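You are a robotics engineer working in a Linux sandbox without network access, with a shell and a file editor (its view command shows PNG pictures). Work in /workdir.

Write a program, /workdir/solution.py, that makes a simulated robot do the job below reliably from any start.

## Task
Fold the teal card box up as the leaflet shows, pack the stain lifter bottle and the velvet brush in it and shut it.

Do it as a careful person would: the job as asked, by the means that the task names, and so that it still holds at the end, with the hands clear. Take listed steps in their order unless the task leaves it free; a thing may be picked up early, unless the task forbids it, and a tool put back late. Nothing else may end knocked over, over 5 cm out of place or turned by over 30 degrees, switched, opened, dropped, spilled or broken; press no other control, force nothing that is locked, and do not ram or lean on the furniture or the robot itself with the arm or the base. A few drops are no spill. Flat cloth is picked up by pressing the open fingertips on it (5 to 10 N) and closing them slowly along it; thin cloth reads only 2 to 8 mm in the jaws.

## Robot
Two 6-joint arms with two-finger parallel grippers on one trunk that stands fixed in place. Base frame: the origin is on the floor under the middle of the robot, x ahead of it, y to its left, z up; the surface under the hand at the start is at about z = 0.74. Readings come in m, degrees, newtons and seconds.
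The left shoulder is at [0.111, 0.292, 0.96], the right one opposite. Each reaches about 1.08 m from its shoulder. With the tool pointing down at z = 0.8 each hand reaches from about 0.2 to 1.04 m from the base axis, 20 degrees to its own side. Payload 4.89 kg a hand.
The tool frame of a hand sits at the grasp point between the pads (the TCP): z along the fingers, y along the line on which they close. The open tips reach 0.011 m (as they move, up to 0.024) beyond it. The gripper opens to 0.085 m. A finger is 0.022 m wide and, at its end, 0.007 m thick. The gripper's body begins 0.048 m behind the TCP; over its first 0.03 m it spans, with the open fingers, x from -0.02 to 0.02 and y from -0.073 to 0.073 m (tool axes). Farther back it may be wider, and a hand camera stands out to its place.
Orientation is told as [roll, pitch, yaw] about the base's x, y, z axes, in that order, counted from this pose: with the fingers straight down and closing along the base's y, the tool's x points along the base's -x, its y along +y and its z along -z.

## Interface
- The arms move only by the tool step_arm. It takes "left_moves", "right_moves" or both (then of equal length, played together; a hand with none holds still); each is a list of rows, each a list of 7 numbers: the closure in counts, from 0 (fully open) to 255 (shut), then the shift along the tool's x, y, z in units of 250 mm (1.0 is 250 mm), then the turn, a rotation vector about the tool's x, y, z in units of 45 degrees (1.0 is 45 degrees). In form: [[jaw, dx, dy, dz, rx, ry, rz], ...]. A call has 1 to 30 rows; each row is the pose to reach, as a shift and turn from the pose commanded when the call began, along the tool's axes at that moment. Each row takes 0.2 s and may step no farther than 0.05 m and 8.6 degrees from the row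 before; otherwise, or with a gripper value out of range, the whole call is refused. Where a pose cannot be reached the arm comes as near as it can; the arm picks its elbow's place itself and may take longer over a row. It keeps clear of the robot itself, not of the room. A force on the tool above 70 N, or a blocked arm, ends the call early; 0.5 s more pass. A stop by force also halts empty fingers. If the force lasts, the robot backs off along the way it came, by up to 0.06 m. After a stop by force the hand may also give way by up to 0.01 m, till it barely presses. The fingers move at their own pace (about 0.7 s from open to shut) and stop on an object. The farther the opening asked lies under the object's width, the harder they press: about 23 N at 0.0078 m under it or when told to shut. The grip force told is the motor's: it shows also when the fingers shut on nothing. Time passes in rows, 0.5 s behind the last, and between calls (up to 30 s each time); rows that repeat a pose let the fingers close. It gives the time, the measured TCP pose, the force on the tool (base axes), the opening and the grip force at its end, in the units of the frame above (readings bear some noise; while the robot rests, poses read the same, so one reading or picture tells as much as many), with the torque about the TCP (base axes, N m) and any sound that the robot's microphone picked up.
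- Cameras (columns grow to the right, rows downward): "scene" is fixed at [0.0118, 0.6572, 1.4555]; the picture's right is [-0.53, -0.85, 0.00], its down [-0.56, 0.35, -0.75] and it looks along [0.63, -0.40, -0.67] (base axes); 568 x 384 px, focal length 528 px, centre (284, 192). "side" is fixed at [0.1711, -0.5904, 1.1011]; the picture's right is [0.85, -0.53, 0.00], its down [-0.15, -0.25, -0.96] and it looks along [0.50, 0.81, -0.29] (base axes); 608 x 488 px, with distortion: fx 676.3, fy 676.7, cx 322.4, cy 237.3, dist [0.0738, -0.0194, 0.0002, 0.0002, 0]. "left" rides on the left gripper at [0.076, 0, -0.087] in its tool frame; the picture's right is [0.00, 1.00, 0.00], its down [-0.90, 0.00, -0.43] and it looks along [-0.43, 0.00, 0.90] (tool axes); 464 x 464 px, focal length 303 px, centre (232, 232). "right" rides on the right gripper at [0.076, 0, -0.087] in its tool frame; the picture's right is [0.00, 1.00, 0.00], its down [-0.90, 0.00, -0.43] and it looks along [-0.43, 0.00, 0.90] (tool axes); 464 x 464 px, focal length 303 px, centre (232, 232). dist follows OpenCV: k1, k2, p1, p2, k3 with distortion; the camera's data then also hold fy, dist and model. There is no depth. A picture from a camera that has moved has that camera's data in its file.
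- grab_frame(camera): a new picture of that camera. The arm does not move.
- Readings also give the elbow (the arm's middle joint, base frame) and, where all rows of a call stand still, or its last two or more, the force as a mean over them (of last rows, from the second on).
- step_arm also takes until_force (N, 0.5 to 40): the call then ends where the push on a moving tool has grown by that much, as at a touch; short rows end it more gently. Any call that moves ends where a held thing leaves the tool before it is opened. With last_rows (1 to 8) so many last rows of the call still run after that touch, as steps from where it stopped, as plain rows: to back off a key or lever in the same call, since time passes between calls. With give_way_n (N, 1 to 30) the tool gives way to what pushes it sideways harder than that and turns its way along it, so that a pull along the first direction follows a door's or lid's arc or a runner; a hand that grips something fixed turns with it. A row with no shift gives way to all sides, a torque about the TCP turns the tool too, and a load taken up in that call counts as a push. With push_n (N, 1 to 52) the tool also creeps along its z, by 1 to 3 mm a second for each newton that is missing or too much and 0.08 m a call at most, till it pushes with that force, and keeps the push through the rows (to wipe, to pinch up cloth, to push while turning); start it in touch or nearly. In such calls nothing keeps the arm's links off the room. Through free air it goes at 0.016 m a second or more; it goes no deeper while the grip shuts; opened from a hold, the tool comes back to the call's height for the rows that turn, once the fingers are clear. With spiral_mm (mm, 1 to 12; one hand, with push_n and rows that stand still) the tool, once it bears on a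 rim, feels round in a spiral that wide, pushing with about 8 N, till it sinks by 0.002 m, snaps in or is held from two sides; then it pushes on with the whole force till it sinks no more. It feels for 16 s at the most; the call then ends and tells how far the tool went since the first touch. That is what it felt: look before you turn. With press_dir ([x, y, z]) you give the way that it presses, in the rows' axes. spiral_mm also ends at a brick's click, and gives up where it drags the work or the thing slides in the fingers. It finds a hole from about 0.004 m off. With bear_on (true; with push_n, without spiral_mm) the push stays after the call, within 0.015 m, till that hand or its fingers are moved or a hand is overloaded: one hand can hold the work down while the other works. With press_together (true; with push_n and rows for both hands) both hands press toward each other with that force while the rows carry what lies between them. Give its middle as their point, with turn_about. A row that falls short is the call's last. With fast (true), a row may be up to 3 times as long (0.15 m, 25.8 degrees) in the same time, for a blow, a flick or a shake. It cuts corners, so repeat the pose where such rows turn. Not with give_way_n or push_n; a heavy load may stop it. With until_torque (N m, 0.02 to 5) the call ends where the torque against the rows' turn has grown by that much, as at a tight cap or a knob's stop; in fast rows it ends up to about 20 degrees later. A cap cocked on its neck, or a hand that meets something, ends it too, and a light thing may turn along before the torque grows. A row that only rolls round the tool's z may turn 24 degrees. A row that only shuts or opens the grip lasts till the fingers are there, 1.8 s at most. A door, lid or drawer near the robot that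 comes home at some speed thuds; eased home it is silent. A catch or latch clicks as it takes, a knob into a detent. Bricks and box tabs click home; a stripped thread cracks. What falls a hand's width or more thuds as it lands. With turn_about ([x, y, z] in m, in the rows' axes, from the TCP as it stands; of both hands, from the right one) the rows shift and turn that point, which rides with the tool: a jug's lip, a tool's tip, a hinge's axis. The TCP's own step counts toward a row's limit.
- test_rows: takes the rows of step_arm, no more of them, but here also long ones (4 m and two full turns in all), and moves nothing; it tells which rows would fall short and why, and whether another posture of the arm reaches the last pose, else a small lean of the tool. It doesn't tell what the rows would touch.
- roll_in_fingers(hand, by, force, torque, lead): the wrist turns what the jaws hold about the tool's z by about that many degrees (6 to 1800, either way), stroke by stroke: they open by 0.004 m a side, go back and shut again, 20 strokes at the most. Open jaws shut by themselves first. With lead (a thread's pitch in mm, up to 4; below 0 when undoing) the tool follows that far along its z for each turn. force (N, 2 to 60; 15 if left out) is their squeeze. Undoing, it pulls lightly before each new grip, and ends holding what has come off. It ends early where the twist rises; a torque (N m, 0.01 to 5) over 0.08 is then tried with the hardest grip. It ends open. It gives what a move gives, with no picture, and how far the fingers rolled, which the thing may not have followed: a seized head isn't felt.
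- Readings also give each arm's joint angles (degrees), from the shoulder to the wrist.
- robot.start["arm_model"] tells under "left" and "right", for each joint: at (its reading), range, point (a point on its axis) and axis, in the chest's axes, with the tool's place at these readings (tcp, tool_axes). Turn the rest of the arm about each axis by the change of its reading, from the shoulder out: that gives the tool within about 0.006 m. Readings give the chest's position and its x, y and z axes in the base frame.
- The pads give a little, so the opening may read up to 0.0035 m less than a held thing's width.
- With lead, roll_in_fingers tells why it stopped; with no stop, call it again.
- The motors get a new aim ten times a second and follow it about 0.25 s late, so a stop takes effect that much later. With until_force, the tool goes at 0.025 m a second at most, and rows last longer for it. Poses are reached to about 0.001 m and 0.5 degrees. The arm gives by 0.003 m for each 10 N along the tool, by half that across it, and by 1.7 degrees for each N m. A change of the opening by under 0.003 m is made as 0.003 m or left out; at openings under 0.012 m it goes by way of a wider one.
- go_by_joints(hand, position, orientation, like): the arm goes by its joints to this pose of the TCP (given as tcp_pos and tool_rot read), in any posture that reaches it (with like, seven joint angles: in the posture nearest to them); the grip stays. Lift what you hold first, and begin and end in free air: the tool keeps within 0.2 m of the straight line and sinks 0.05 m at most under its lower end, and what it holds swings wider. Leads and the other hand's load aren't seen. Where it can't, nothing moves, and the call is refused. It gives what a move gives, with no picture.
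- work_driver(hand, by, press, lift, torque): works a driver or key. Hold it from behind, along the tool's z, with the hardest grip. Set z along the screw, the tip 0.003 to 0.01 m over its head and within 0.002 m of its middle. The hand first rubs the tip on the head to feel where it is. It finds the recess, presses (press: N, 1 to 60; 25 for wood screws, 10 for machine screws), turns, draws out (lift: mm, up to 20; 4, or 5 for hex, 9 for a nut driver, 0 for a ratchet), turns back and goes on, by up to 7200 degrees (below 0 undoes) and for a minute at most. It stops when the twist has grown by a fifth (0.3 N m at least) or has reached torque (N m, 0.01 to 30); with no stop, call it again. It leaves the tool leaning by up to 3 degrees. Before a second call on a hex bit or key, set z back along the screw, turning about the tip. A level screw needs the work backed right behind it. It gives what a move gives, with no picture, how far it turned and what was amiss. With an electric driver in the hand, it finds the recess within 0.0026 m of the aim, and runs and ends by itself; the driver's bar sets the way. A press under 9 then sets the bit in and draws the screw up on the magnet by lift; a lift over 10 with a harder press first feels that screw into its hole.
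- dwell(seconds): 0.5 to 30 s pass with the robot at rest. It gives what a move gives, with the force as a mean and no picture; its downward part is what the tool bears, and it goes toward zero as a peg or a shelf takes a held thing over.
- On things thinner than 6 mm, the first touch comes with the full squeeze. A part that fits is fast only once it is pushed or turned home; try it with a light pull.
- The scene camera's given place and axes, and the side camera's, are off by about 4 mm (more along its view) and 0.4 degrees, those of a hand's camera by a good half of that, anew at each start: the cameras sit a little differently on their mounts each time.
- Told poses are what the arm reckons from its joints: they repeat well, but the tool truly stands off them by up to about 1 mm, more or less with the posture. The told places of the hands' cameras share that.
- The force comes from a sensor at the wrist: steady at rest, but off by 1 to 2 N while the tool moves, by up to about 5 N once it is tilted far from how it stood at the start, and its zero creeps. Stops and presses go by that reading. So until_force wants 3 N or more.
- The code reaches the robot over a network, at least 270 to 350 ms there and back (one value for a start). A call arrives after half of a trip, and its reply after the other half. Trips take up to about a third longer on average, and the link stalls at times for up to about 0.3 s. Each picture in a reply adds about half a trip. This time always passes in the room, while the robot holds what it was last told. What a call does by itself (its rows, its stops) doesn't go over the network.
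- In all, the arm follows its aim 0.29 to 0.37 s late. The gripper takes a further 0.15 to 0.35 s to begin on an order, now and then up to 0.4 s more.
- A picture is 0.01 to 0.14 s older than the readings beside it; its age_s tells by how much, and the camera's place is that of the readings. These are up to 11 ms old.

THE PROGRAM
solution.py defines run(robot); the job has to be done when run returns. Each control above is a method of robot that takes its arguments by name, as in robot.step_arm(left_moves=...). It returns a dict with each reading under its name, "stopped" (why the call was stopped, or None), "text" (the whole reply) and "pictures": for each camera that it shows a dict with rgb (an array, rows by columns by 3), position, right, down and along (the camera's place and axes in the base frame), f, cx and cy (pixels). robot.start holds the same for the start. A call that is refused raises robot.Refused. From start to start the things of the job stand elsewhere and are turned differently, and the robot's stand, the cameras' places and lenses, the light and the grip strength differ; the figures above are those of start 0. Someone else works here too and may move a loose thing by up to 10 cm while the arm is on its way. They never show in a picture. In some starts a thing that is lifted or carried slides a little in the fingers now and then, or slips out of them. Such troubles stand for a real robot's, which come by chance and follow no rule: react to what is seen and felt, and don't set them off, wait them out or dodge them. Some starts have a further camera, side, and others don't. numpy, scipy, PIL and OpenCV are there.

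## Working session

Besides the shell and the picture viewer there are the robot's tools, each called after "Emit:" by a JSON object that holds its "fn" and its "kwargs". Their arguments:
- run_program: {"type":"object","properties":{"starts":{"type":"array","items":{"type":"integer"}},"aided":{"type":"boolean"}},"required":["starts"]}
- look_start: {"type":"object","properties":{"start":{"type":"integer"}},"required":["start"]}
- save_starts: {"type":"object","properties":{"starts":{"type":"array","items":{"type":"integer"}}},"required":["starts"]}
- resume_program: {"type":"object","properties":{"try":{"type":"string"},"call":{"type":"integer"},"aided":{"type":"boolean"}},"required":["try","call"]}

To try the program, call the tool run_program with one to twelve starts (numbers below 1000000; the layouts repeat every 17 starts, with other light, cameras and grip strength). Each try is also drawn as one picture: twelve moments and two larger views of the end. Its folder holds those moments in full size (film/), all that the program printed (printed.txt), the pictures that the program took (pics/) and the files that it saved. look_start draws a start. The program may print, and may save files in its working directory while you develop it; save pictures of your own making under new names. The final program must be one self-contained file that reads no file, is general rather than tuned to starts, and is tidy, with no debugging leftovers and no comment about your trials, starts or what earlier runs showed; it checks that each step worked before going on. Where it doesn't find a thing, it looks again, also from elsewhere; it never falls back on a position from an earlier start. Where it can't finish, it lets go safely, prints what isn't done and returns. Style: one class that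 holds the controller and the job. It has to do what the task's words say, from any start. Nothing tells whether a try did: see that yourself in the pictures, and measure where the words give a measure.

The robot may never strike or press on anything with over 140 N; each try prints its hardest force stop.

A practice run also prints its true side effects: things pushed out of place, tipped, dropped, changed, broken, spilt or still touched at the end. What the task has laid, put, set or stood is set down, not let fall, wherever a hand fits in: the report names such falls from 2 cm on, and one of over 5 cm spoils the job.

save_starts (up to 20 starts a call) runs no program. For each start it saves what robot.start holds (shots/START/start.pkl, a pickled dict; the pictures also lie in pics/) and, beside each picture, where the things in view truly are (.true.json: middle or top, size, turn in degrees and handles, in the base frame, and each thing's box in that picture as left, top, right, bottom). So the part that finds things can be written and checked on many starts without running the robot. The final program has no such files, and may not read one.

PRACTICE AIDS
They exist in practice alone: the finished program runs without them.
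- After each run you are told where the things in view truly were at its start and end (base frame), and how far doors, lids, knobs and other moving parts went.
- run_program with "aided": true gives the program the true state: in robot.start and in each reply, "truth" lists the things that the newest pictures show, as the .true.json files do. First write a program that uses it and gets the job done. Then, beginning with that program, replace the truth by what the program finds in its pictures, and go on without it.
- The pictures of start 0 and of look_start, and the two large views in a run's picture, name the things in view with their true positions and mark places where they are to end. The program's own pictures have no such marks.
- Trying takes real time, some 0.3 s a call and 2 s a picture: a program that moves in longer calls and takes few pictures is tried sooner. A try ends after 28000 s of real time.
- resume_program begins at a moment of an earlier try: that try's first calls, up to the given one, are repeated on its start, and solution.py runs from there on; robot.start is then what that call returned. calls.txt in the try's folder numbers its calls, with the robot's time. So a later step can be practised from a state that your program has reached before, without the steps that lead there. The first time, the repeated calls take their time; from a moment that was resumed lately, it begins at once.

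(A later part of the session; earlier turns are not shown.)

```bash
cd /workdir && ls -la . src dev && cat src/0_head.py src/2_motion.py
```

```text
.:
total 40
drwxr-xr-x  8 agent agent 4096 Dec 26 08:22 .
drwxr-xr-x 22 root  root  4096 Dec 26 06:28 ..
drwxr-xr-x  2 agent agent 4096 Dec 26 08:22 dev
drwxr-xr-x  2 agent agent 4096 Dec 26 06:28 pics
drwxr-xr-x 40 agent agent 4096 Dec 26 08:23 runs
drwxr-xr-x 19 agent agent 4096 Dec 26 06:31 shots
-rw-r--r--  1 agent agent 6755 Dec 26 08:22 solution.py
drwxr-xr-x  2 agent agent 4096 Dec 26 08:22 src
drwxr-xr-x  3 agent agent 4096 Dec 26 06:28 start0

dev:
total 17620
drwxr-xr-x 2 agent agent    4096 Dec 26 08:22 .
drwxr-xr-x 8 agent agent    4096 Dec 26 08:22 ..
-rwxr-xr-x 1 agent agent      32 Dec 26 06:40 L
-rw-r--r-- 1 agent agent 1931269 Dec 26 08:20 a.png
-rw-r--r-- 1 agent agent 1561799 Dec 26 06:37 b.png
-rw-r--r-- 1 agent agent     710 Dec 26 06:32 e1.py
-rw-r--r-- 1 agent agent     374 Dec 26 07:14 e10.py
-rw-r--r-- 1 agent agent    1518 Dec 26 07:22 e11.py
-rw-r--r-- 1 agent agent     545 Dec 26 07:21 e12.py
-rw-r--r-- 1 agent agent    1736 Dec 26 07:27 e13.py
-rw-r--r-- 1 agent agent     639 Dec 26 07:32 e14.py
-rw-r--r-- 1 agent agent     427 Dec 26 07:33 e15.py
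-rw-r--r-- 1 agent agent    1497 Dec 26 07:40 e16.py
-rw-r--r-- 1 agent agent    1337 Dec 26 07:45 e17.py
-rw-r--r-- 1 agent agent    1528 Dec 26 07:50 e18.py
-rw-r--r-- 1 agent agent    1251 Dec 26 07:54 e19.py
-rw-r--r-- 1 agent agent     756 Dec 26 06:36 e2.py
-rw-r--r-- 1 agent agent    1340 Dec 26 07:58 e20.py
-rw-r--r-- 1 agent agent     468 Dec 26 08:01 e21.py
-rw-r--r-- 1 agent agent    1864 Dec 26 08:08 e22.py
-rw-r--r-- 1 agent agent    2322 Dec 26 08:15 e23.py
-rw-r--r-- 1 agent agent    1676 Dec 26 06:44 e3.py
-rw-r--r-- 1 agent agent    1251 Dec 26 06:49 e4.py
-rw-r--r-- 1 agent agent    2122 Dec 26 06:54 e5.py
-rw-r--r-- 1 agent agent     884 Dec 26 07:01 e6.py
-rw-r--r-- 1 agent agent     589 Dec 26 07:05 e7.py
-rw-r--r-- 1 agent agent     326 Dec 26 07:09 e8.py
-rw-r--r-- 1 agent agent     520 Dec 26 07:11 e9.py
-rw-r--r-- 1 agent agent     830 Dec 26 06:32 geom.py
-rw-r--r-- 1 agent agent    1082 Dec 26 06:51 gm.py
-rw-r--r-- 1 agent agent   11351 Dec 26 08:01 lib.py
-rw-r--r-- 1 agent agent 3835288 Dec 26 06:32 m_left.png
-rw-r--r-- 1 agent agent 3838128 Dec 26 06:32 m_right.png
-rw-r--r-- 1 agent agent 3273887 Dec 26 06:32 m_scene.png
-rw-r--r-- 1 agent agent 3432915 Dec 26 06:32 m_side.png
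-rw-r--r-- 1 agent agent     498 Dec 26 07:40 mk.py
-rw-r--r-- 1 agent agent     620 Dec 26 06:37 mo.py
-rw-r--r-- 1 agent agent    1216 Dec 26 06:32 mont.py
-rw-r--r-- 1 agent agent    1652 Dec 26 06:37 ortho.py
-rw-r--r-- 1 agent agent     838 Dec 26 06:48 plan_view.py
-rw-r--r-- 1 agent agent      23 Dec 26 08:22 s1.py

src:
total 20
drwxr-xr-x 2 agent agent 4096 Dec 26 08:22 .
drwxr-xr-x 8 agent agent 4096 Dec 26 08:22 ..
-rw-r--r-- 1 agent agent 1174 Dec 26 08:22 0_head.py
-rw-r--r-- 1 agent agent 4597 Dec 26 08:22 2_motion.py
"""Fold a roll-end card box, pack a bottle and a brush in it and shut it.

Lengths are in mm, angles in degrees and forces in N. The box frame has its origin on the table under the
middle of the box's floor, y toward the lid and x away from the robot (the blank is symmetric in x).
"""
import re

import cv2
import numpy as np
from scipy.spatial.transform import Rotation

HANDS = ("left", "right")
X, Y, Z = np.eye(3)


def vec(*parts):
    return np.array(parts, float)


def sin(angle):
    return np.sin(np.radians(angle))


def cos(angle):
    return np.cos(np.radians(angle))


def turn(axis, angle):
    """Rotation matrix about a unit axis."""
    cross = np.cross(np.eye(3), axis)
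    return np.eye(3) + sin(angle) * cross + (1 - cos(angle)) * cross @ cross


def tool(yaw=0.0, lean=0.0):
    """Tool axes. Yaw 0 has the camera toward -x, 90 toward -y; a positive lean tips the wrist toward +y."""
    return turn(X, -lean) @ turn(Z, yaw) @ np.diag([-1.0, 1.0, -1.0])


def tip(x=0.0, y=0.0, gap=9.7):
    """A point on the end of the fingers in tool axes; they reach farther as they close."""
    return vec(x, y, np.sqrt(57.5 ** 2 - (gap / 2 - 5.6) ** 2) - 33)


    # ------------------------------------------------------------------ arms

    def measured(self, hand):
        roll_pitch_yaw = Rotation.from_euler("xyz", self.reply[hand + "_tool_rot"], degrees=True)
        return 1000 * vec(*self.reply[hand + "_tcp_pos"]), roll_pitch_yaw.as_matrix() @ tool()

    def force(self, hand):
        return vec(*self.reply[hand + "_force"])

    def gap(self, hand):
        return 1000 * self.reply[hand + "_finger_gap"]

    @staticmethod
    def split(axes):
        """Tool axes as a lean (rotation vector) and a yaw; blending these keeps the wrist within its range."""
        hinge = np.cross(-Z, axes[:, 2])
        lean = hinge / np.sinc(np.arccos(np.clip(-axes[2, 2], -1, 1)) / np.pi)
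        upright = Rotation.from_rotvec(-lean).as_matrix() @ axes
        return np.r_[np.degrees(lean), np.degrees(np.arctan2(-upright[1, 0], -upright[0, 0]))]

    def steps(self, start, poses, pace):
        """Poses on straight lines from start through the given ones, at most pace mm and 8 degrees apart."""
        out = []
        for end in poses:
            a, b = self.split(start[1]), self.split(end[1])
            swing = np.linalg.norm(b[:3] - a[:3]) + abs(b[3] - a[3])
            count = int(max(1, np.ceil(np.linalg.norm(end[0] - start[0]) / pace), np.ceil(swing / 8)))
            for share in np.arange(1, count + 1) / count:
                mix = a + share * (b - a)
                axes = Rotation.from_rotvec(mix[:3], degrees=True).as_matrix() @ tool(mix[3])
                out.append((start[0] + share * (end[0] - start[0]), axes))
            start = end
        return out

    def play(self, tracks, pace=42, wait=0, free=False, **options):
        """Move one or both hands through poses in the base frame; returns why it stopped early, if it did.

        wait adds seconds at the last pose. free says that the hands end in the air, where the measured
        pose tells what was commanded.
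        """
        rows = {hand: self.steps(self.aim[hand], poses, pace) for hand, poses in tracks.items()}
        count = max(map(len, rows.values())) + int(round(wait / 0.2))
        rows = {hand: poses + poses[-1:] * (count - len(poses)) for hand, poses in rows.items()}
        for first in range(0, count, 30):
            moves = {}
            for hand, poses in rows.items():
                place, axes = self.aim[hand]
                closure = float(np.clip(255 * (1 - self.opening[hand] / 85.3), 0, 255))
                moves[hand + "_moves"] = [
                    [closure, *(axes.T @ (p - place) / 250).tolist(),
                     *(Rotation.from_matrix(axes.T @ r).as_rotvec(degrees=True) / 45).tolist()]
                    for p, r in poses[first:first + 30]]
                self.aim[hand] = poses[first:first + 30][-1]
            self.reply = self.robot.step_arm(**moves, **options)
            self.heard += str(self.reply.get("heard") or "")
            short = re.search(r".*out of reach.*", self.reply["text"])
            if self.reply["stopped"] or short:
                for hand in HANDS if self.reply["stopped"] else rows:
                    self.aim[hand] = self.measured(hand)
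                if short:
                    raise RuntimeError(short.group(0))
                return self.reply["stopped"]
        if free:
            for hand in rows:
                self.aim[hand] = self.measured(hand)
        return None

    def frame(self, state=None):
        """Origin and axes of the box frame; they are mirrored where that makes x point away from the robot."""
        state = state or self.state
        return vec(state["x"], state["y"], state["z"]), turn(Z, state["yaw"]) @ np.diag([self.mirror, 1, 1])

    def poses(self, hand, points, axes, point=tip(), state=None):
        """TCP poses that put a point of the tool on places in the box frame; axes is one or one for each."""
        origin, basis = self.frame(state)
        each = axes if isinstance(axes, list) else [axes] * len(points)
        return [(origin + Z * self.rise[hand] + basis @ (vec(*p) - r @ point), basis @ r @ np.diag([1, self.mirror, 1]))
                for p, r in zip(points, each)]

    def go(self, hand, points, axes, point=tip(), **options):
        return self.play({hand: self.poses(hand, points, axes, point)}, **options)

    def where(self, hand, point=tip()):
        """Where a point of the tool is, in the box frame."""
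        origin, basis = self.frame()
        place, axes = self.measured(hand)
        return basis.T @ (place + axes @ (point * [1, self.mirror, 1]) - origin) - Z * self.rise[hand]
```

```bash
cd /workdir && cat dev/lib.py dev/mk.py
```

```text
import numpy as np, cv2, pickle, builtins
from scipy.spatial.transform import Rotation as Rot
np.set_printoptions(precision=4,suppress=True,linewidth=200)
_log=open('log.txt','w')
def print(*a,**k): builtins.print(*a,**k,file=_log); _log.flush()
R0=np.diag([-1.,1.,-1.]); Z=np.array([0,0,1.])
def rpy(r,p,y): return Rot.from_euler('xyz',[r,p,y],degrees=True).as_matrix()@R0
def rot(axis,deg):
    a=np.array(axis,float); return Rot.from_rotvec(a/np.linalg.norm(a)*np.radians(deg)).as_matrix()
def tool(z,x):
    z=np.array(z,float);z/=np.linalg.norm(z);x=np.array(x,float);x=x-z*(x@z);x/=np.linalg.norm(x)
    return np.stack([x,np.cross(z,x),z],1)
def sd(a): return np.sin(np.radians(a))
def cd(a): return np.cos(np.radians(a))
def tipz(g): return 11+np.sqrt(57.5**2-(g/2-5.6)**2)-44
def jaw(g): return float(np.clip(255*(1-g/85.3),0,255))
def V(*a): return np.array(a,float)
HIDE=set(); RES=None
PIV={'back wall':(0,79.1),'front wall':(0,-79.1),'left side':(-91.4,0),'right side':(91.4,0)}
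FLAT={'lid':(0,127),'lid flap':(0,275.1),'inner wall':(0,-133.9)}
def tdict(r): return {t['name'].replace('teal card box ',''):t for t in r['truth']}
class Box:
    def __init__(s,robot):
        s.r=robot; s.last=robot.start; s.retrue()
        s.F,s.B=('right','left') if s.det>0 else ('left','right')
        s.jaw={h:(255 if s.last[h+'_finger_gap']<0.002 else jaw(s.last[h+'_finger_gap']*1000)) for h in('left','right')}
        s.cmd={h:s.meas(h) for h in('left','right')}
        print('box',s.c,s.yaw); s.hist={}
        if RES: s.cmd={h:(np.array(p),np.array(R)) for h,(p,R) in RES[0].items()}; s.jaw=dict(RES[1])
    def keep(s):
        s.hist[s.last['time_s']]=({h:(p.tolist(),R.tolist()) for h,(p,R) in s.cmd.items()},dict(s.jaw)); pickle.dump(s.hist,open('hist.pkl','wb'))
    def retrue(s):
        T=tdict(s.last); A=[];B=[]
        for n,p in {**PIV,**FLAT}.items():
            if n in T and (n in PIV or abs(T[n]['pivot'][2]-0.7415)<0.0011): A.append(V(*p)/1000);B.append(T[n]['pivot'][:2])
        if 'teal card box' in T: A.append((0,0));B.append(T['teal card box']['centre'][:2])
        A=np.array(A);B=np.array(B);a=A-A.mean(0);b=B-B.mean(0)
        s.yaw=np.degrees(np.arctan2((a[:,0]*b[:,1]-a[:,1]*b[:,0]).sum(),(a*b).sum()))
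        R=rot(Z,s.yaw); s.setpose(B.mean(0)-R[:2,:2]@A.mean(0),s.yaw)
    def setpose(s,c,yaw):
        s.yaw=yaw; R=rot(Z,yaw); s.c=np.r_[c[:2],0.74]; s.det=1 if R[0,0]>0 else -1; s.M=R@np.diag([s.det,1,1])
    def meas(s,h): return np.array(s.last[h+'_tcp_pos'],float),rpy(*s.last[h+'_tool_rot'])
    def rows(s,h,poses):
        p0,Ra=s.cmd[h]
        return [[float(v) for v in [j,*(Ra.T@(p-p0)/0.25),*(np.degrees(Rot.from_matrix(Ra.T@R).as_rotvec())/45)]] for p,R,j in poses]
    def play(s,tr,**kw):
        import re
        n=max(len(v) for v in tr.values())
        tr={h:v+[v[-1]]*(n-len(v)) for h,v in tr.items()}
        k=0; again=0
        while k<n:
            s.last=s.r.step_arm(**{h+'_moves':s.rows(h,v[k:k+30]) for h,v in tr.items()},**kw)
            for h,v in tr.items():
                p,R,j=v[k:k+30][-1]; s.cmd[h]=(p,R); s.jaw[h]=j
            for l in s.last['text'].split('\n'):
                if 'heard' in l or 'reach' in l: print('   >>',l[:200])
            if 'out of reach' in s.last['text']: raise RuntimeError('reach')
            if s.last['stopped']:
                print('  stop:',s.last['stopped'][:150])
                for h in s.cmd: s.cmd[h]=s.meas(h)
                if 'left the tool' in s.last['stopped'] and again<6:
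                    again+=1; k+=max(0,int(re.search(r'row (\d+)',s.last['stopped']).group(1))-1); continue
                break
            k+=30
        s.keep(); return s.last
    def seg(s,st,p,R,j,v=40,w=8,n=1):
        p0,Ra,_=st; rv=Rot.from_matrix(Ra.T@R).as_rotvec()
        n=int(max(n,np.ceil(np.linalg.norm(p-p0)*1000/v),np.ceil(np.degrees(np.linalg.norm(rv))/w)))
        return [(p0+(p-p0)*t,Ra@Rot.from_rotvec(rv*t).as_matrix(),j) for t in np.arange(1,n+1)/n]
    def W(s,pt,Rb,off):
        return s.c+s.M@(np.array(pt,float)-Rb@np.array(off,float))/1000,s.M@Rb@np.diag([1,s.det,1])
    def way(s,h,pts,Rb,off=(0,0,24.2),j=None,v=40,n=1,st=None):
        st=s.cmd[h]+(s.jaw[h],) if st is None else st; j=st[2] if j is None else j; tr=[]
        for i,p in enumerate(pts):
            tr+=s.seg(st,*s.W(p,Rb[i] if isinstance(Rb,list) else Rb,off),j,v=v,n=n); st=tr[-1]
        return tr
    def go(s,h,pts,Rb,off=(0,0,24.2),j=None,v=40,n=1,tag=None,**kw):
        s.play({h:s.way(h,pts,Rb,off,j,v,n)},**kw)
        if tag: s.show(tag,h,off)
    def sync(s,h):
        p,R=s.meas(h); d=s.M.T@(p-s.cmd[h][0])*1000; a=np.degrees(Rot.from_matrix(R@s.cmd[h][1].T).as_rotvec())
        if np.abs(d).max()>1 or np.abs(a).max()>0.5: print('   sync',h,d.round(1),a.round(2))
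        s.cmd[h]=(p,R)
    def where(s,h,off=(0,0,24.2)):
        p,R=s.meas(h); return s.M.T@((p-s.c)*1000+R@(np.array(off)*[1,s.det,1]))
    def show(s,tag,h,off=(0,0,24.2)):
        T=tdict(s.last); b=T.get('teal card box',{})
        sh=lambda n:''.join(w[0] for w in n.split())+(n[-1] if n.startswith('lid') else '')
        print(f"{tag:10s} t{s.last['time_s']:6.1f} at",s.where(h,off).round(1),'F',(s.M.T@s.last[h+'_force']).round(1),'g',s.last[h+'_finger_gap'],' '.join(f"{sh(n)}={t['now']}" for n,t in sorted(T.items()) if abs(t.get('now',0))>0.7 and sh(n) not in HIDE),'|',b.get('centre'),b.get('yaw'),b.get('tilt'))
    def snap(s,cam,name):
        r=s.r.grab_frame(camera=cam); pic=r['pictures'][cam]; r['read']={k:v for k,v in s.last.items() if k not in('pictures','truth')}
        cv2.imwrite(name+'.png',pic['rgb'][:,:,::-1]); pickle.dump(r,open(name+'.pkl','wb')); return r
    def dwell(s,t): s.last=s.r.dwell(seconds=t)
    def lift(s,h,hinge,out,L,Rb,of,top,push=10,drop=13,hold=0,tag=''):
        hinge=V(*hinge);out=V(*out);P=lambda a,b:hinge+out*a+Z*b
        s.go(h,[P(L+7,70),P(L+7,8)],Rb,of); s.sync(h)
        s.go(h,[P(L+7,-0.5),P(L-push,-0.5)]+[P((L-push)*cd(t),-0.5+(L-push)*sd(t)) for t in np.linspace(0,50,8)[1:]],Rb,of,v=5.5,tag=tag+'lifted')
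        s.go(h,[P(L+4,(L-push)*sd(50)),P(L+4,2)],Rb,of,v=15,tag='off'); s.retrue_keep(hinge)
        P=lambda a,b:hinge+out*a+Z*b
        r=L-drop+2
        arc=lambda t:P((L-1)*cd(t)+1.5*sd(t),max(2,1.5+L*sd(t)-drop)) if t<90 else P(r*cd(t)+1.5*sd(t),1.5+r*sd(t)-1.5*cd(t))
        s.go(h,[arc(t) for t in np.linspace(20,top,14)],Rb,of,tag='over')
        if hold: s.dwell(hold); s.show('held',h,of)
        s.go(h,[arc(t) for t in np.linspace(top,50,6)[1:]]+[P(L*cd(50)+5,65)],Rb,of,tag='free')
    def retrue_keep(s,_): s.retrue()

RV=tool([0,0,-1],[-1,0,0]); RY=tool([0,0,-1],[0,-1,0])
def chain(fw,wt,iw,s,out=1.5):
    d=lambda a:V(0,-cd(a),sd(a))
    return V(0,-79.1,1.5)+48.1*d(fw)+6.7*d(fw+wt)+s*d(fw+wt+iw)+out*d(fw+wt+iw-90)
def ears(c,h,sy,top=157):
    for sg in (1,-1):
        def E(a,r=42,d=13): return [sg*(94+r*-sd(a)+d*cd(a)),sy*(75.7+r*cd(a)+d*sd(a)),14]
        c.go(h,[[sg*136,sy*118,70],[sg*136,sy*118,14]],RV)
        c.go(h,[E(a) for a in np.linspace(0,top,14)],RV,tag='ear'); c.dwell(2.5)
        c.go(h,[E(a) for a in np.linspace(top,60,6)[1:]]+[np.r_[E(60)[:2],75]],RV,tag='ear free')
        c.retrue()
def frontup(c):
    F=c.F; of=(-11,0,24.2); P=lambda a,b:V(0,-79.1-a,b)
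    c.go(F,[P(108,70),P(108,8),P(108,-0.5)],RY,of)
    c.go(F,[P(*p) for p in [(93,-0.5),(91,12),(87,24),(81,33),(75,38)]],RY,of,v=5.5,tag='curl'); c.dwell(1)
    c.go(F,[P(87,28),P(106,22),P(106,2)],RY,of,v=10,tag='off'); c.retrue()
    arc=lambda t,r=90,d=12:P(r*cd(t),max(2,1.5+r*sd(t)-d))
    c.go(F,[arc(t) for t in np.linspace(8,102,16)],RY,of,tag='up'); c.dwell(2)
    c.go(F,[arc(t) for t in np.linspace(102,50,5)[1:]]+[P(75,75)],RY,of,tag='fw free')
def roll(c):
    F=c.F; g=42; ol=(0,g/2+7,tipz(g)); oi=(0,g/2,tipz(g)); P=lambda a,b:V(0,-79.1-a,b)
    c.go(F,[P(70,68)],RV,ol,j=jaw(g),tag='straddle')
    c.go(F,[P(r*cd(t)+k,1.5+r*sd(t)) for t,r,k in zip(np.linspace(58,100,7),np.linspace(84,81,7),np.linspace(12,3,7))],RV,ol,tag='up')
    c.go(F,[chain(87,t*0.45,t*0.55,32) for t in (55,65,75,85,93)],RV,ol,tag='level'); c.snap('side','r1')
    c.go(F,[chain(88,t/2,t/2,25+(t-93)/10) for t in (100,110,120)],RV,oi,tag='down')
    c.go(F,[chain(88,t/2,t/2,25+(t-93)/7) for t in (130,140)],RV,oi,tag='down'); c.snap('side','r2')
    tr=[]; y0=chain(88,70,70,31.7)
    for gg in (36,30,24,18,12,6,0,0,0):
        yl=max(-70.9,y0[1]-(42-gg)*0.5) ; mid=yl-max(gg,9.7)/2
        tr.append(c.W([0,mid,max(18,y0[2]-(42-gg)*0.4)],RV,(0,0,tipz(max(gg,9.7))))+(jaw(gg),))
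    c.play({F:tr}); c.show('pinch',F); c.snap('side','r3')
    c.go(F,[[0,-75.7,18]],RV,j=jaw(30),n=4,tag='open')
    c.go(F,[[0,-75.7,80]],RV,tag='out'); c.snap('side','r4'); c.snap('scene','r5')
def d2(a): return V(0,cd(a),sd(a))
def lidpt(bw,ld,s=148.1,out=1.5): return V(0,79.1,1.5)+47.9*d2(bw)+s*d2(bw+ld)+out*d2(bw+ld-90)
def ang(c,n): return tdict(c.last)[n]['now']
def RE(e): return tool([0,-cd(e),-sd(e)],[0,-sd(e),cd(e)])
RG=tool([0,sd(25),-cd(25)],[-1,0,0]); og=(0,-7,24.2); RZ=tool([0,0,-1],[0,1,0])
def RF(l): return tool([0,sd(l),-cd(l)],[0,-1,0])
def sup(p,n,R): return p+n*(11*abs(R[:,0]@n)+7*abs(R[:,1]@n))
def onlid(bw,ld,R,s=123): return sup(lidpt(bw,ld,s),d2(bw+ld-90),R)
def onflap(ld,f,R,s=28,bw=90.5):
    a=bw+ld+f; return sup(lidpt(bw,ld,148.1,0)+s*d2(a)+1.5*d2(a-90),d2(a-90),R)
def backup(c,fl=55):
    F,B=c.F,c.B; H=V(0,79.1,1.5); R1=rot([1,0,0],fl-90+8)@RV; G=V(0,275.1,1.5)+d2(fl+8)*12
    c.go(B,[G-R1[:,2]*60],R1,j=jaw(30)); c.sync(B)
    c.go(B,[G],R1); c.go(B,[G],R1,j=255,n=5,tag='grasp')
    def st(a): return H+rot([1,0,0],a)@(G+V(0,min(a/5,3),0)-H), rot([1,0,0],a)@R1
    L=[st(a) for a in np.linspace(0,48,13)[1:]]; c.go(B,[l[0] for l in L],[l[1] for l in L],tag='a48')
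    L=[st(a) for a in (40,32,24,16)]; c.go(B,[l[0] for l in L],[l[1] for l in L],tag='back')
    p,R=L[-1]
    c.go(B,[p],R,j=jaw(30),n=4); c.go(B,[p-R[:,2]*55],R,tag='free')
    e=35; oc=(11,0,24.2)
    c.go(B,[[0,335,100]],RE(e),oc,j=255); c.go(B,[[0,300,30]],RE(e),oc); c.sync(B); c.go(B,[[0,247,24]],RE(e),oc,tag='under')
    c.go(B,[lidpt(a,0,123) for a in np.linspace(8,91,17)[1:]]+[lidpt(91,l,123) for l in (7,14)],RE(e),oc,tag=f'l14'); c.dwell(3)
    c.go(B,[lidpt(a,0,123) for a in (91,80,70,60,50,40,33)],RE(e),oc,tag=f'rest')
def shut(c):
    F,B=c.F,c.B; R=RE(35); Q=RF(30); oc=(11,0,24.2)
    c.go(F,[[0,-77,85],[0,-77,58]],Q,oc); c.sync(F); c.go(F,[[0,-77,42]],Q,oc,n=3,tag='hold'); c.retrue()
    c.go(B,[onlid(a,0,R) for a in np.linspace(33,91,9)[1:]]+[onlid(91,l,R) for l in np.linspace(0,52,9)[1:]],R,tag='l52')
    c.go(F,[[0,-77,56],[0,-125,70]],Q,oc,tag='F off'); c.sync(F)
    c.go(B,[onlid(90.5,l,R) for l in (60,68)],R,tag='l68'); c.snap('side','r0'); c.retrue()
    c.go(F,[onflap(68,30,Q)+V(0,-15,0)]+[onflap(68,f,Q) for f in np.linspace(30,102,9)],Q,tag='tuck')
    c.play({B:c.way(B,[onlid(90.5,l,R) for l in (71,74,76,78)],R),F:c.way(F,[onflap(l,103,Q,s) for l,s in ((71,28),(74,25),(76,21),(78,16))],Q)}); c.show('in',B); c.snap('side','r1')
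    c.go(F,[[0,-95,70],[0,-130,100]],Q,tag='F off')
    for l in (84,90,94):
        c.go(B,[onlid(90.5,l,R)],R,n=2,tag=f'l{l}')
    c.dwell(2); c.show('held',B); c.snap('side','r2')
    for l in (91,88,84,76,60):
        c.go(B,[onlid(90.5,l,R)],R,n=2,tag=f'l{l}')
    c.dwell(20); c.show('rest',B); c.snap('side','r3')
import sys,pickle,glob
# mk.py exp.py [run time]  -> solution.py ; prints the call number
src=open('/workdir/dev/lib.py').read()
if len(sys.argv)>2:
    d=glob.glob(f'/workdir/runs/{sys.argv[2]}*')[0]; t=float(sys.argv[3])
    H=pickle.load(open(d+'/hist.pkl','rb')); k=max(k for k in H if k<=t+0.051)
    src+=f'\nRES={H[k]!r}\n'
    print(d,[l for l in open(d+'/calls.txt') if abs(float(l.split()[1])-t)<0.11])
open('/workdir/solution.py','w').write(src+open('/workdir/dev/'+sys.argv[1]).read())
```

```bash
cd /workdir && for f in e13 e14 e15 e17 e21 e22 e23; do echo "#### $f"; cat dev/$f.py; done; cat dev/ortho.py dev/mo.py; cat solution.py | tail -40
```

```text
#### e13
def run(robot):
    c=Box(robot); F,B=c.F,c.B; c.jaw[F]=255
    P=lambda a,b:V(0,-79.1-a,b); of=(-11,0,24.2)
    c.go(F,[P(110,80)],RY,of)
    for sg in (1,-1):
        c.go(F,[[sg*110,-50,80],[sg*110,-50,32],[sg*91,-50,32]],RV,(sg*11,0,24.2))
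        c.go(F,[[sg*110,-50,32],[sg*110,-50,80]],RV,(sg*11,0,24.2),tag='nudged')
    c.go(F,[P(110,80),P(106,2)],RY,of); c.retrue()
    arc=lambda t,r=90,d=12:P(r*cd(t),max(2,1.5+r*sd(t)-d))
    c.go(F,[arc(t) for t in np.linspace(8,100,16)],RY,of,tag='up'); c.dwell(2)
    c.go(F,[arc(t) for t in np.linspace(100,50,5)[1:]]+[P(70,70),P(70,52)],RY,of,tag='fw free')
    c.go(F,[[0,-128,52],[0,-117,56],[0,-105,61],[0,-89,66],[0,-72,66.5]],RY,of,v=8,tag='up')
    c.go(F,[[0,-65,62]],RY,of,n=3,tag='over')
    c.go(F,[[0,-61,57]],RY,of,n=3,tag='over')
    c.go(F,[[0,-60,52]],RY,of,n=3,tag='level')
    for y,z in ((-60,46),(-60,40),(-60,34)):
        c.go(F,[[0,y,z]],RY,of,n=3,tag=f'z{z}')
    c.dwell(2); c.show('held',F,of); c.dwell(3); c.show('held',F,of); c.snap('side','r1')
    c.go(F,[[0,-61,54],[0,-70,70],[0,-85,95]],RY,of,n=2,tag='eased')
    g=42; ol=(0,g/2+7,tipz(g)); oi=(0,g/2,tipz(g))
    c.go(F,[[0,-95,90]],RV,ol,j=jaw(g),tag='wide')
    c.go(F,[chain(f,w,i,28) for f,w,i in ((52,50,25),(65,55,30),(75,58,35),(82,60,40))],RV,ol,n=2,tag='level')
    c.go(F,[[0,-50,42],[0,-51,32]],RV,oi,n=2,tag='down'); c.snap('side','r2')
    for gg,mid,z in ((32,-71,26),(22,-73.5,22),(12,-75.5,20),(0,-75.7,20)):
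        c.go(F,[[0,mid,z]],RV,(0,0,tipz(max(gg,9.7))),j=jaw(gg),n=4,tag=f'g{gg}')
    c.dwell(1); c.show('pinch',F); c.snap('side','r3')
    c.go(F,[[0,-75.7,20]],RV,j=jaw(40),n=4,tag='open')
    c.go(F,[[0,-75.7,80]],RV,tag='out'); c.snap('side','r4'); c.snap('scene','r5')
#### e14
def run(robot):
    c=Box(robot); F,B=c.F,c.B; c.jaw[F]=255
    of=(-11,0,24.2); ot=(11,0,24.2); RT=tool([0,-sd(10),-cd(10)],[0,-1,0])
    c.go(F,[[0,-76,95]]+[chain(f,w,i,46)+V(0,2,0) for f,w,i in ((52,52,20),(62,56,24),(72,62,27),(80,68,29))],RY,of,n=2,tag='level')
    for z in (44,33,22,12):
        c.go(F,[[0,-54,z]],RY if z>40 else RT,ot,n=2,tag=f'z{z}')
    for y,z in ((-60,11),(-66,12),(-72,12),(-77,12),(-82,11)):
        c.go(F,[[0,y,z]],RT,ot,n=2,tag=f'y{y}')
    c.dwell(1); c.show('held',F,ot)
    c.go(F,[[0,-55,11]],RT,ot,n=4,tag='back')
    c.go(F,[[0,-50,80]],RY,ot,tag='out'); c.snap('side','r4'); c.snap('scene','r5')
#### e15
def run(robot):
    c=Box(robot); F,B=c.F,c.B; c.jaw[F]=255
    c.go(F,[[0,-74,80],[0,-74,56]],RY)
    for z in (48,44,40,36):
        c.go(F,[[0,-74,z]],RY,n=2,tag=f'z{z}'); print(c.last['text'].split('time_s')[0], [k for k in c.last if 'left' not in k and 'right' not in k])
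    c.dwell(2); c.show('held',F)
    c.go(F,[[0,-74,80]],RY,n=3,tag='out'); c.dwell(10); c.show('later',F); c.snap('side','r4'); c.snap('scene','r5')
#### e17
def run(robot):
    c=Box(robot); F,B=c.F,c.B; c.jaw[F]=255; HIDE.update('fw iw wt lfe rfe'.split())
    RH=tool([0,-sd(30),-cd(30)],[-1,0,0]); RG=tool([0,sd(25),-cd(25)],[-1,0,0]); og=(0,-7,24.2)
    c.sync(B)
    c.go(B,[[100,150,75],[150,213,75]],RV); c.sync(B)
    c.go(F,[[0,0,90]],RG,og); c.sync(F); c.go(F,[[0,165,90],[0,165,10]],RG,og); c.sync(F); c.go(F,[[0,165,-14]],RG,og,n=4,tag='hold'); c.retrue()
    RZ=tool([0,0,-1],[0,1,0])
    c.lift(B,[87,215,0],[1,0,0],38.5,RV,(11,0,24.2),165,push=10,drop=11,hold=3); c.retrue()
    c.go(B,[[110,280,65],[-110,280,65]],RV)
    c.lift(B,[-87,215,0],[-1,0,0],38.5,RV,(-11,0,24.2),165,push=10,drop=11,hold=3); c.retrue()
    c.go(B,[[-110,280,65]],RV); c.go(B,[[0,320,65]],RZ,(-11,0,24.2))
    c.lift(B,[0,275.1,0],[0,1,0],38.4,RZ,(-11,0,24.2),176,push=10,drop=11,hold=3); c.retrue()
    c.snap('side','r1'); c.snap('scene','r2')
    c.go(F,[[0,165,90]],RG,og); c.sync(F); c.go(F,[[0,20,90],[0,20,10]],RG,og); c.sync(F); c.go(F,[[0,20,-18]],RG,og,n=4,tag='hold'); c.retrue()
    of=(-11,0,24.2); P=lambda a,b:V(0,79.1+a,b)
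    c.go(B,[P(208,60),P(208,8)],RZ,of); c.sync(B); c.go(B,[P(208,0),P(192,0)],RZ,of,v=5,tag='pushed')
    for t0,t1 in ((0,15),(15,30)):
        c.go(B,[P(192*cd(t),192*sd(t)-t*0.1) for t in np.linspace(t0,t1,6)[1:]],RZ,of,tag=f'up {t1}')
    c.snap('side','r3')
#### e21
def run(robot):
    c=Box(robot); F,B=c.F,c.B; HIDE.update('fw iw wt lfe rfe'.split())
    c.go(B,[[-110,280,65]],RV); c.go(B,[[0,320,65]],RZ,(-11,0,24.2))
    c.lift(B,[0,275.1,0],[0,1,0],38.4,RZ,(-11,0,24.2),95,push=10,drop=11); c.retrue()
    c.go(F,[[0,165,90]],RG,og); c.sync(F); c.go(F,[[0,0,90],[0,0,10]],RG,og); c.sync(F); c.go(F,[[0,0,-10]],RG,og,n=4,tag='hold'); c.retrue()
    backup(c,ang(c,'lid flap'))
    c.go(F,[[0,0,10],[0,-10,90]],RG,og)
    shut(c)
#### e22
def fpt(ld,f,s=22,bw=90.5):
    a=bw+ld+f; return lidpt(bw,ld,148.1,0)+s*d2(a)+1.5*d2(a-90)
def shut(c,fl):
    F,B=c.F,c.B; R=RE(35); Q=RF(20); oc=(11,0,24.2); of=(-11,0,24.2)
    c.go(F,[[0,-80,85],[0,-80,58]],Q); c.sync(F); c.go(F,[[0,-80,44]],Q,n=3,tag='hold'); c.retrue()
    c.go(B,[onlid(a,0,R,115) for a in np.linspace(33,91,9)[1:]]+[onlid(91,l,R,115) for l in np.linspace(0,55,9)[1:]],R,tag='l55')
    c.go(F,[[0,-84,56],[0,-112,90],[0,-95,135]],Q,tag='F off'); c.sync(F); c.retrue()
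    c.go(F,[fpt(55,fl)+V(0,-7,10),fpt(55,fl),fpt(59,fl+5)],Q,of,tag='take'); c.snap('side','r0')
    c.go(B,[onlid(91,35,R,115),[0,100,110],[0,110,45],[0,100,22]],R,tag='behind'); c.sync(B)
    c.go(B,[[0,80,32]],R,oc,v=8,tag='stop')
    c.go(F,[fpt(l,f) for l,f in ((62,85),(65,95),(68,105),(70,114))],Q,of,tag='tuck')
    c.go(F,[fpt(l,f) for l,f in ((73,114),(76,114),(78,114))],Q,of,tag='in'); c.snap('side','r1')
    c.go(B,[[0,100,32],[0,100,90]],R,oc,tag='B off')
    c.go(B,[onlid(90.5,60,R,100),onlid(90.5,79,R,100)],R,tag='B on')
    c.go(F,[[0,-95,70],[0,-130,100]],Q,tag='F off')
    for l in (84,90,95):
        c.go(B,[onlid(90.5,l,R,100)],R,n=2,tag=f'l{l}')
    c.dwell(2); c.show('held',B); c.snap('side','r2')
    for l in (88,80,50):
        c.go(B,[onlid(90.5,l,R,100)],R,n=2,tag=f'l{l}')
    for k in range(3): c.dwell(30); c.show('rest',B)
    c.snap('side','r3')
def run(robot):
    c=Box(robot); F,B=c.F,c.B; HIDE.update('fw iw wt lfe rfe'.split())
    c.go(B,[[-110,280,65]],RV); c.go(B,[[0,320,65]],RZ,(-11,0,24.2))
    c.lift(B,[0,275.1,0],[0,1,0],38.4,RZ,(-11,0,24.2),126,push=10,drop=11,hold=1); c.retrue()
    c.go(F,[[0,165,90]],RG,og); c.sync(F); c.go(F,[[0,0,90],[0,0,10]],RG,og); c.sync(F); c.go(F,[[0,0,-10]],RG,og,n=4,tag='hold'); c.retrue()
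    fl=ang(c,'lid flap'); backup(c,fl)
    c.go(F,[[0,0,10],[0,-10,90]],RG,og)
    shut(c,fl)
#### e23
def fpt(ld,f,s=22,bw=90.5):
    a=bw+ld+f; return lidpt(bw,ld,148.1,0)+s*d2(a)+1.5*d2(a-90)
def shut(c,fl,s=85):
    F,B=c.F,c.B; R=RE(35); Q=RF(20); oc=(11,0,24.2); of=(-11,0,24.2)
    c.go(F,[[0,-80,85],[0,-80,58]],Q,j=255); c.sync(F); c.go(F,[[0,-80,44]],Q,n=3,tag='hold'); c.retrue()
    c.go(B,[[0,300,130],[0,260,50]],R,j=255); c.sync(B)
    c.go(B,[onlid(a,0,R,s+max(0,70-a)*0.8) for a in np.linspace(33,91,9)]+[onlid(91,l,R,s) for l in np.linspace(0,55,9)[1:]],R,tag='l55')
    c.go(F,[[0,-84,56],[0,-125,75]],Q,tag='F off'); c.sync(F)
    c.go(B,[onlid(90.5,l,R,s) for l in (61,67)],R,tag='l67'); c.snap('side','r0')
    c.go(F,[[0,-105,95]]+[fpt(67,f,26) for f in (50,65,80,95,105,114)],Q,of,tag='tuck')
    c.play({B:c.way(B,[onlid(90.5,l,R,s) for l in (71,74,76,78,79.5)],R),F:c.way(F,[fpt(l,112,u) for l,u in ((71,26),(74,26),(76,26),(78,23),(79.5,19))],Q,of)}); c.show('in',B); c.snap('side','r1')
    c.go(F,[[0,-95,70],[0,-130,100]],Q,tag='F off')
    for l in (84,90,97):
        c.go(B,[onlid(90.5,l,R,s)],R,n=2,tag=f'l{l}')
    c.dwell(2); c.show('held',B); c.snap('side','r2')
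    for l in (88,80,50):
        c.go(B,[onlid(90.5,l,R,s)],R,n=2,tag=f'l{l}')
    for k in range(2): c.dwell(30); c.show('rest',B)
    c.snap('side','r3')
def pack(c,h,name,x,w):
    t=[t for t in c.r.start['truth']+c.last['truth'] if t['name']==name][-1]; print(t)
    p=c.M.T@(V(*t['centre'])-c.c)*1000; a=c.M.T@V(cd(t['yaw']),sd(t['yaw']),0)
    if h=='left' and abs(a[0])>0.7: a*=-np.sign(a[0])
    else: a*=-np.sign(a[1])
    R=tool([0,0,-1],a); g=w+24; of=(0,0,tipz(w))
    c.go(h,[np.r_[c.where(h)[:2],190],[p[0],p[1],150],[p[0],p[1],60]],R,of,j=jaw(g)); c.sync(h); c.go(h,[[p[0],p[1],4]],R,of,tag='down')
    c.go(h,[[p[0],p[1],4]],R,of,j=255,n=5,tag='grasp'); c.go(h,[[p[0],p[1],190]],R,of); c.dwell(1); c.show('up',h,of)
    R=RY
    c.go(h,[[x,2,190],[x,2,60]],R,of); c.sync(h); c.go(h,[[x,2,7]],R,of,tag='set')
    c.go(h,[[x,2,7]],R,of,j=jaw(w+9),n=4); c.go(h,[[x,2,170]],R,of,tag='left')
def run(robot):
    c=Box(robot); F,B=c.F,c.B; HIDE.update('fw iw wt lfe rfe'.split())
    fl=ang(c,'lid flap')
    c.go(F,[[0,-150,170],[0,-250,150]],[RV,RF(20)],j=255)
    c.go(B,[[0,330,200],[0,350,200]],RY)
    pack(c,B,'velvet brush',-35,38); c.go(B,[[-35,2,210],[0,300,210]],RY); c.snap('scene','r4')
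    shut(c,fl)
import pickle,numpy as np,cv2,sys
PIV={'back wall':(0,79.1),'front wall':(0,-79.1),'inner wall':(0,-133.9),'wall top':(0,-127.2),'lid':(0,127),'lid flap':(0,275.1),'left side':(-91.4,0),'right side':(91.4,0),
'left lid wing':(-87,201.1),'right lid wing':(87,201.1),'left back ear':(-116,75.7),'right back ear':(116,75.7),'left front ear':(-116,-75.7),'right front ear':(116,-75.7)}
def pose(truth):
    A=[];B=[]
    for t in truth:
        n=t['name'].replace('teal card box ','')
        if n in PIV: A.append(np.array(PIV[n])/1000);B.append(t['pivot'][:2])
    A=np.array(A);B=np.array(B);a=A-A.mean(0);b=B-B.mean(0)
    th=np.arctan2((a[:,0]*b[:,1]-a[:,1]*b[:,0]).sum(),(a*b).sum())
    R=np.array([[np.cos(th),-np.sin(th)],[np.sin(th),np.cos(th)]])
    return B.mean(0)-R@A.mean(0),R,np.degrees(th)
def ortho(pic,c,R,z=0.743,s=3):
    ys,xs=np.meshgrid(np.arange(-200*s,330*s)/s,np.arange(-150*s,150*s)/s)
    P=np.stack([xs,ys],-1)/1000@R.T+c
    P=np.concatenate([P,np.full(P.shape[:2]+(1,),z)],-1)-pic['position']
    d=P@pic['along'];u=pic['cx']+pic['f']*(P@pic['right'])/d;v=pic['cy']+pic['f']*(P@pic['down'])/d
    im=cv2.remap(pic['rgb'][:,:,::-1],(u-.5).astype('f4'),(v-.5).astype('f4'),cv2.INTER_CUBIC)
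    return im
if __name__=='__main__':
    ims=[]
    for f in sys.argv[1:]:
        r=pickle.load(open(f,'rb')); c,R,th=pose(r['truth']); print(c,th)
        im=ortho(list(r['pictures'].values())[0],c,R)
        for y in range(-200,330,20):
            cv2.line(im,((y+200)*3,0),((y+200)*3,8),(0,0,255),1); cv2.putText(im,str(y),((y+200)*3-12,20),0,0.35,(0,0,255),1)
        ims.append(im)
    cv2.imwrite('dev/a.png',np.vstack(ims))
import sys,cv2,numpy as np,glob,os
# mo.py out cols scale files...
out,cols,sc=sys.argv[1],int(sys.argv[2]),float(sys.argv[3])
ims=[]
for f in sys.argv[4:]:
    im=cv2.imread(f); im=cv2.resize(im,None,fx=sc,fy=sc,interpolation=cv2.INTER_CUBIC if sc>1 else cv2.INTER_AREA)
    cv2.putText(im,os.path.basename(f)[:-4],(5,18),0,0.6,(0,0,255),2); ims.append(im)
H=max(i.shape[0] for i in ims);W=max(i.shape[1] for i in ims)
ims=[np.pad(i,((0,H-i.shape[0]),(0,W-i.shape[1]),(0,0))) for i in ims]
while len(ims)%cols: ims.append(ims[0]*0)
cv2.imwrite(out,np.vstack([np.hstack(ims[k:k+cols]) for k in range(0,len(ims),cols)]))
            for hand in rows:
                self.aim[hand] = self.measured(hand)
        return None

    def frame(self, state=None):
        """Origin and axes of the box frame; they are mirrored where that makes x point away from the robot."""
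        state = state or self.state
        return vec(state["x"], state["y"], state["z"]), turn(Z, state["yaw"]) @ np.diag([self.mirror, 1, 1])

    def poses(self, hand, points, axes, point=tip(), state=None):
        """TCP poses that put a point of the tool on places in the box frame; axes is one or one for each."""
        origin, basis = self.frame(state)
        each = axes if isinstance(axes, list) else [axes] * len(points)
        return [(origin + Z * self.rise[hand] + basis @ (vec(*p) - r @ point), basis @ r @ np.diag([1, self.mirror, 1]))
                for p, r in zip(points, each)]

    def go(self, hand, points, axes, point=tip(), **options):
        return self.play({hand: self.poses(hand, points, axes, point)}, **options)

    def where(self, hand, point=tip()):
        """Where a point of the tool is, in the box frame."""
        origin, basis = self.frame()
        place, axes = self.measured(hand)
        return basis.T @ (place + axes @ (point * [1, self.mirror, 1]) - origin) - Z * self.rise[hand]

def run(robot):
    c=J(); c.robot=robot; c.reply=robot.start; c.heard=''; c.aim={h:c.measured(h) for h in HANDS}; c.opening={h:85.3 for h in HANDS}
    D=[]
    def snap(h):
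        r=robot.grab_frame(camera=h); D.append((h,r['pictures'][h],r['truth'],c.measured(h)))
    c.play({'left':[(vec(550,580,1060),tool())],'right':[(vec(550,20,1060),tool())]},free=True); snap('left'); snap('right')
    T={t['name']:t for d in D for t in d[2]}; b=T['teal card box']; m=vec(*b['centre'])*1000+turn(Z,b['yaw'])@vec(0,65,0)
    x=min(m[0],640)
    c.play({'right':[(vec(500,-250,1060),tool())]},free=True)
    for yaw,dy in ((-90,-20),(90,100)):
        c.play({'left':[(vec(x,m[1]+dy+60,960),tool(yaw))]},free=True); snap('left')
    c.play({'left':[(vec(500,680,1060),tool())]},free=True)
    for yaw,dy in ((90,20),(-90,-100)):
        c.play({'right':[(vec(x,min(m[1]+dy-60,230),960),tool(yaw))]},free=True); snap('right')
    pickle.dump(D,open('views.pkl','wb'))
```

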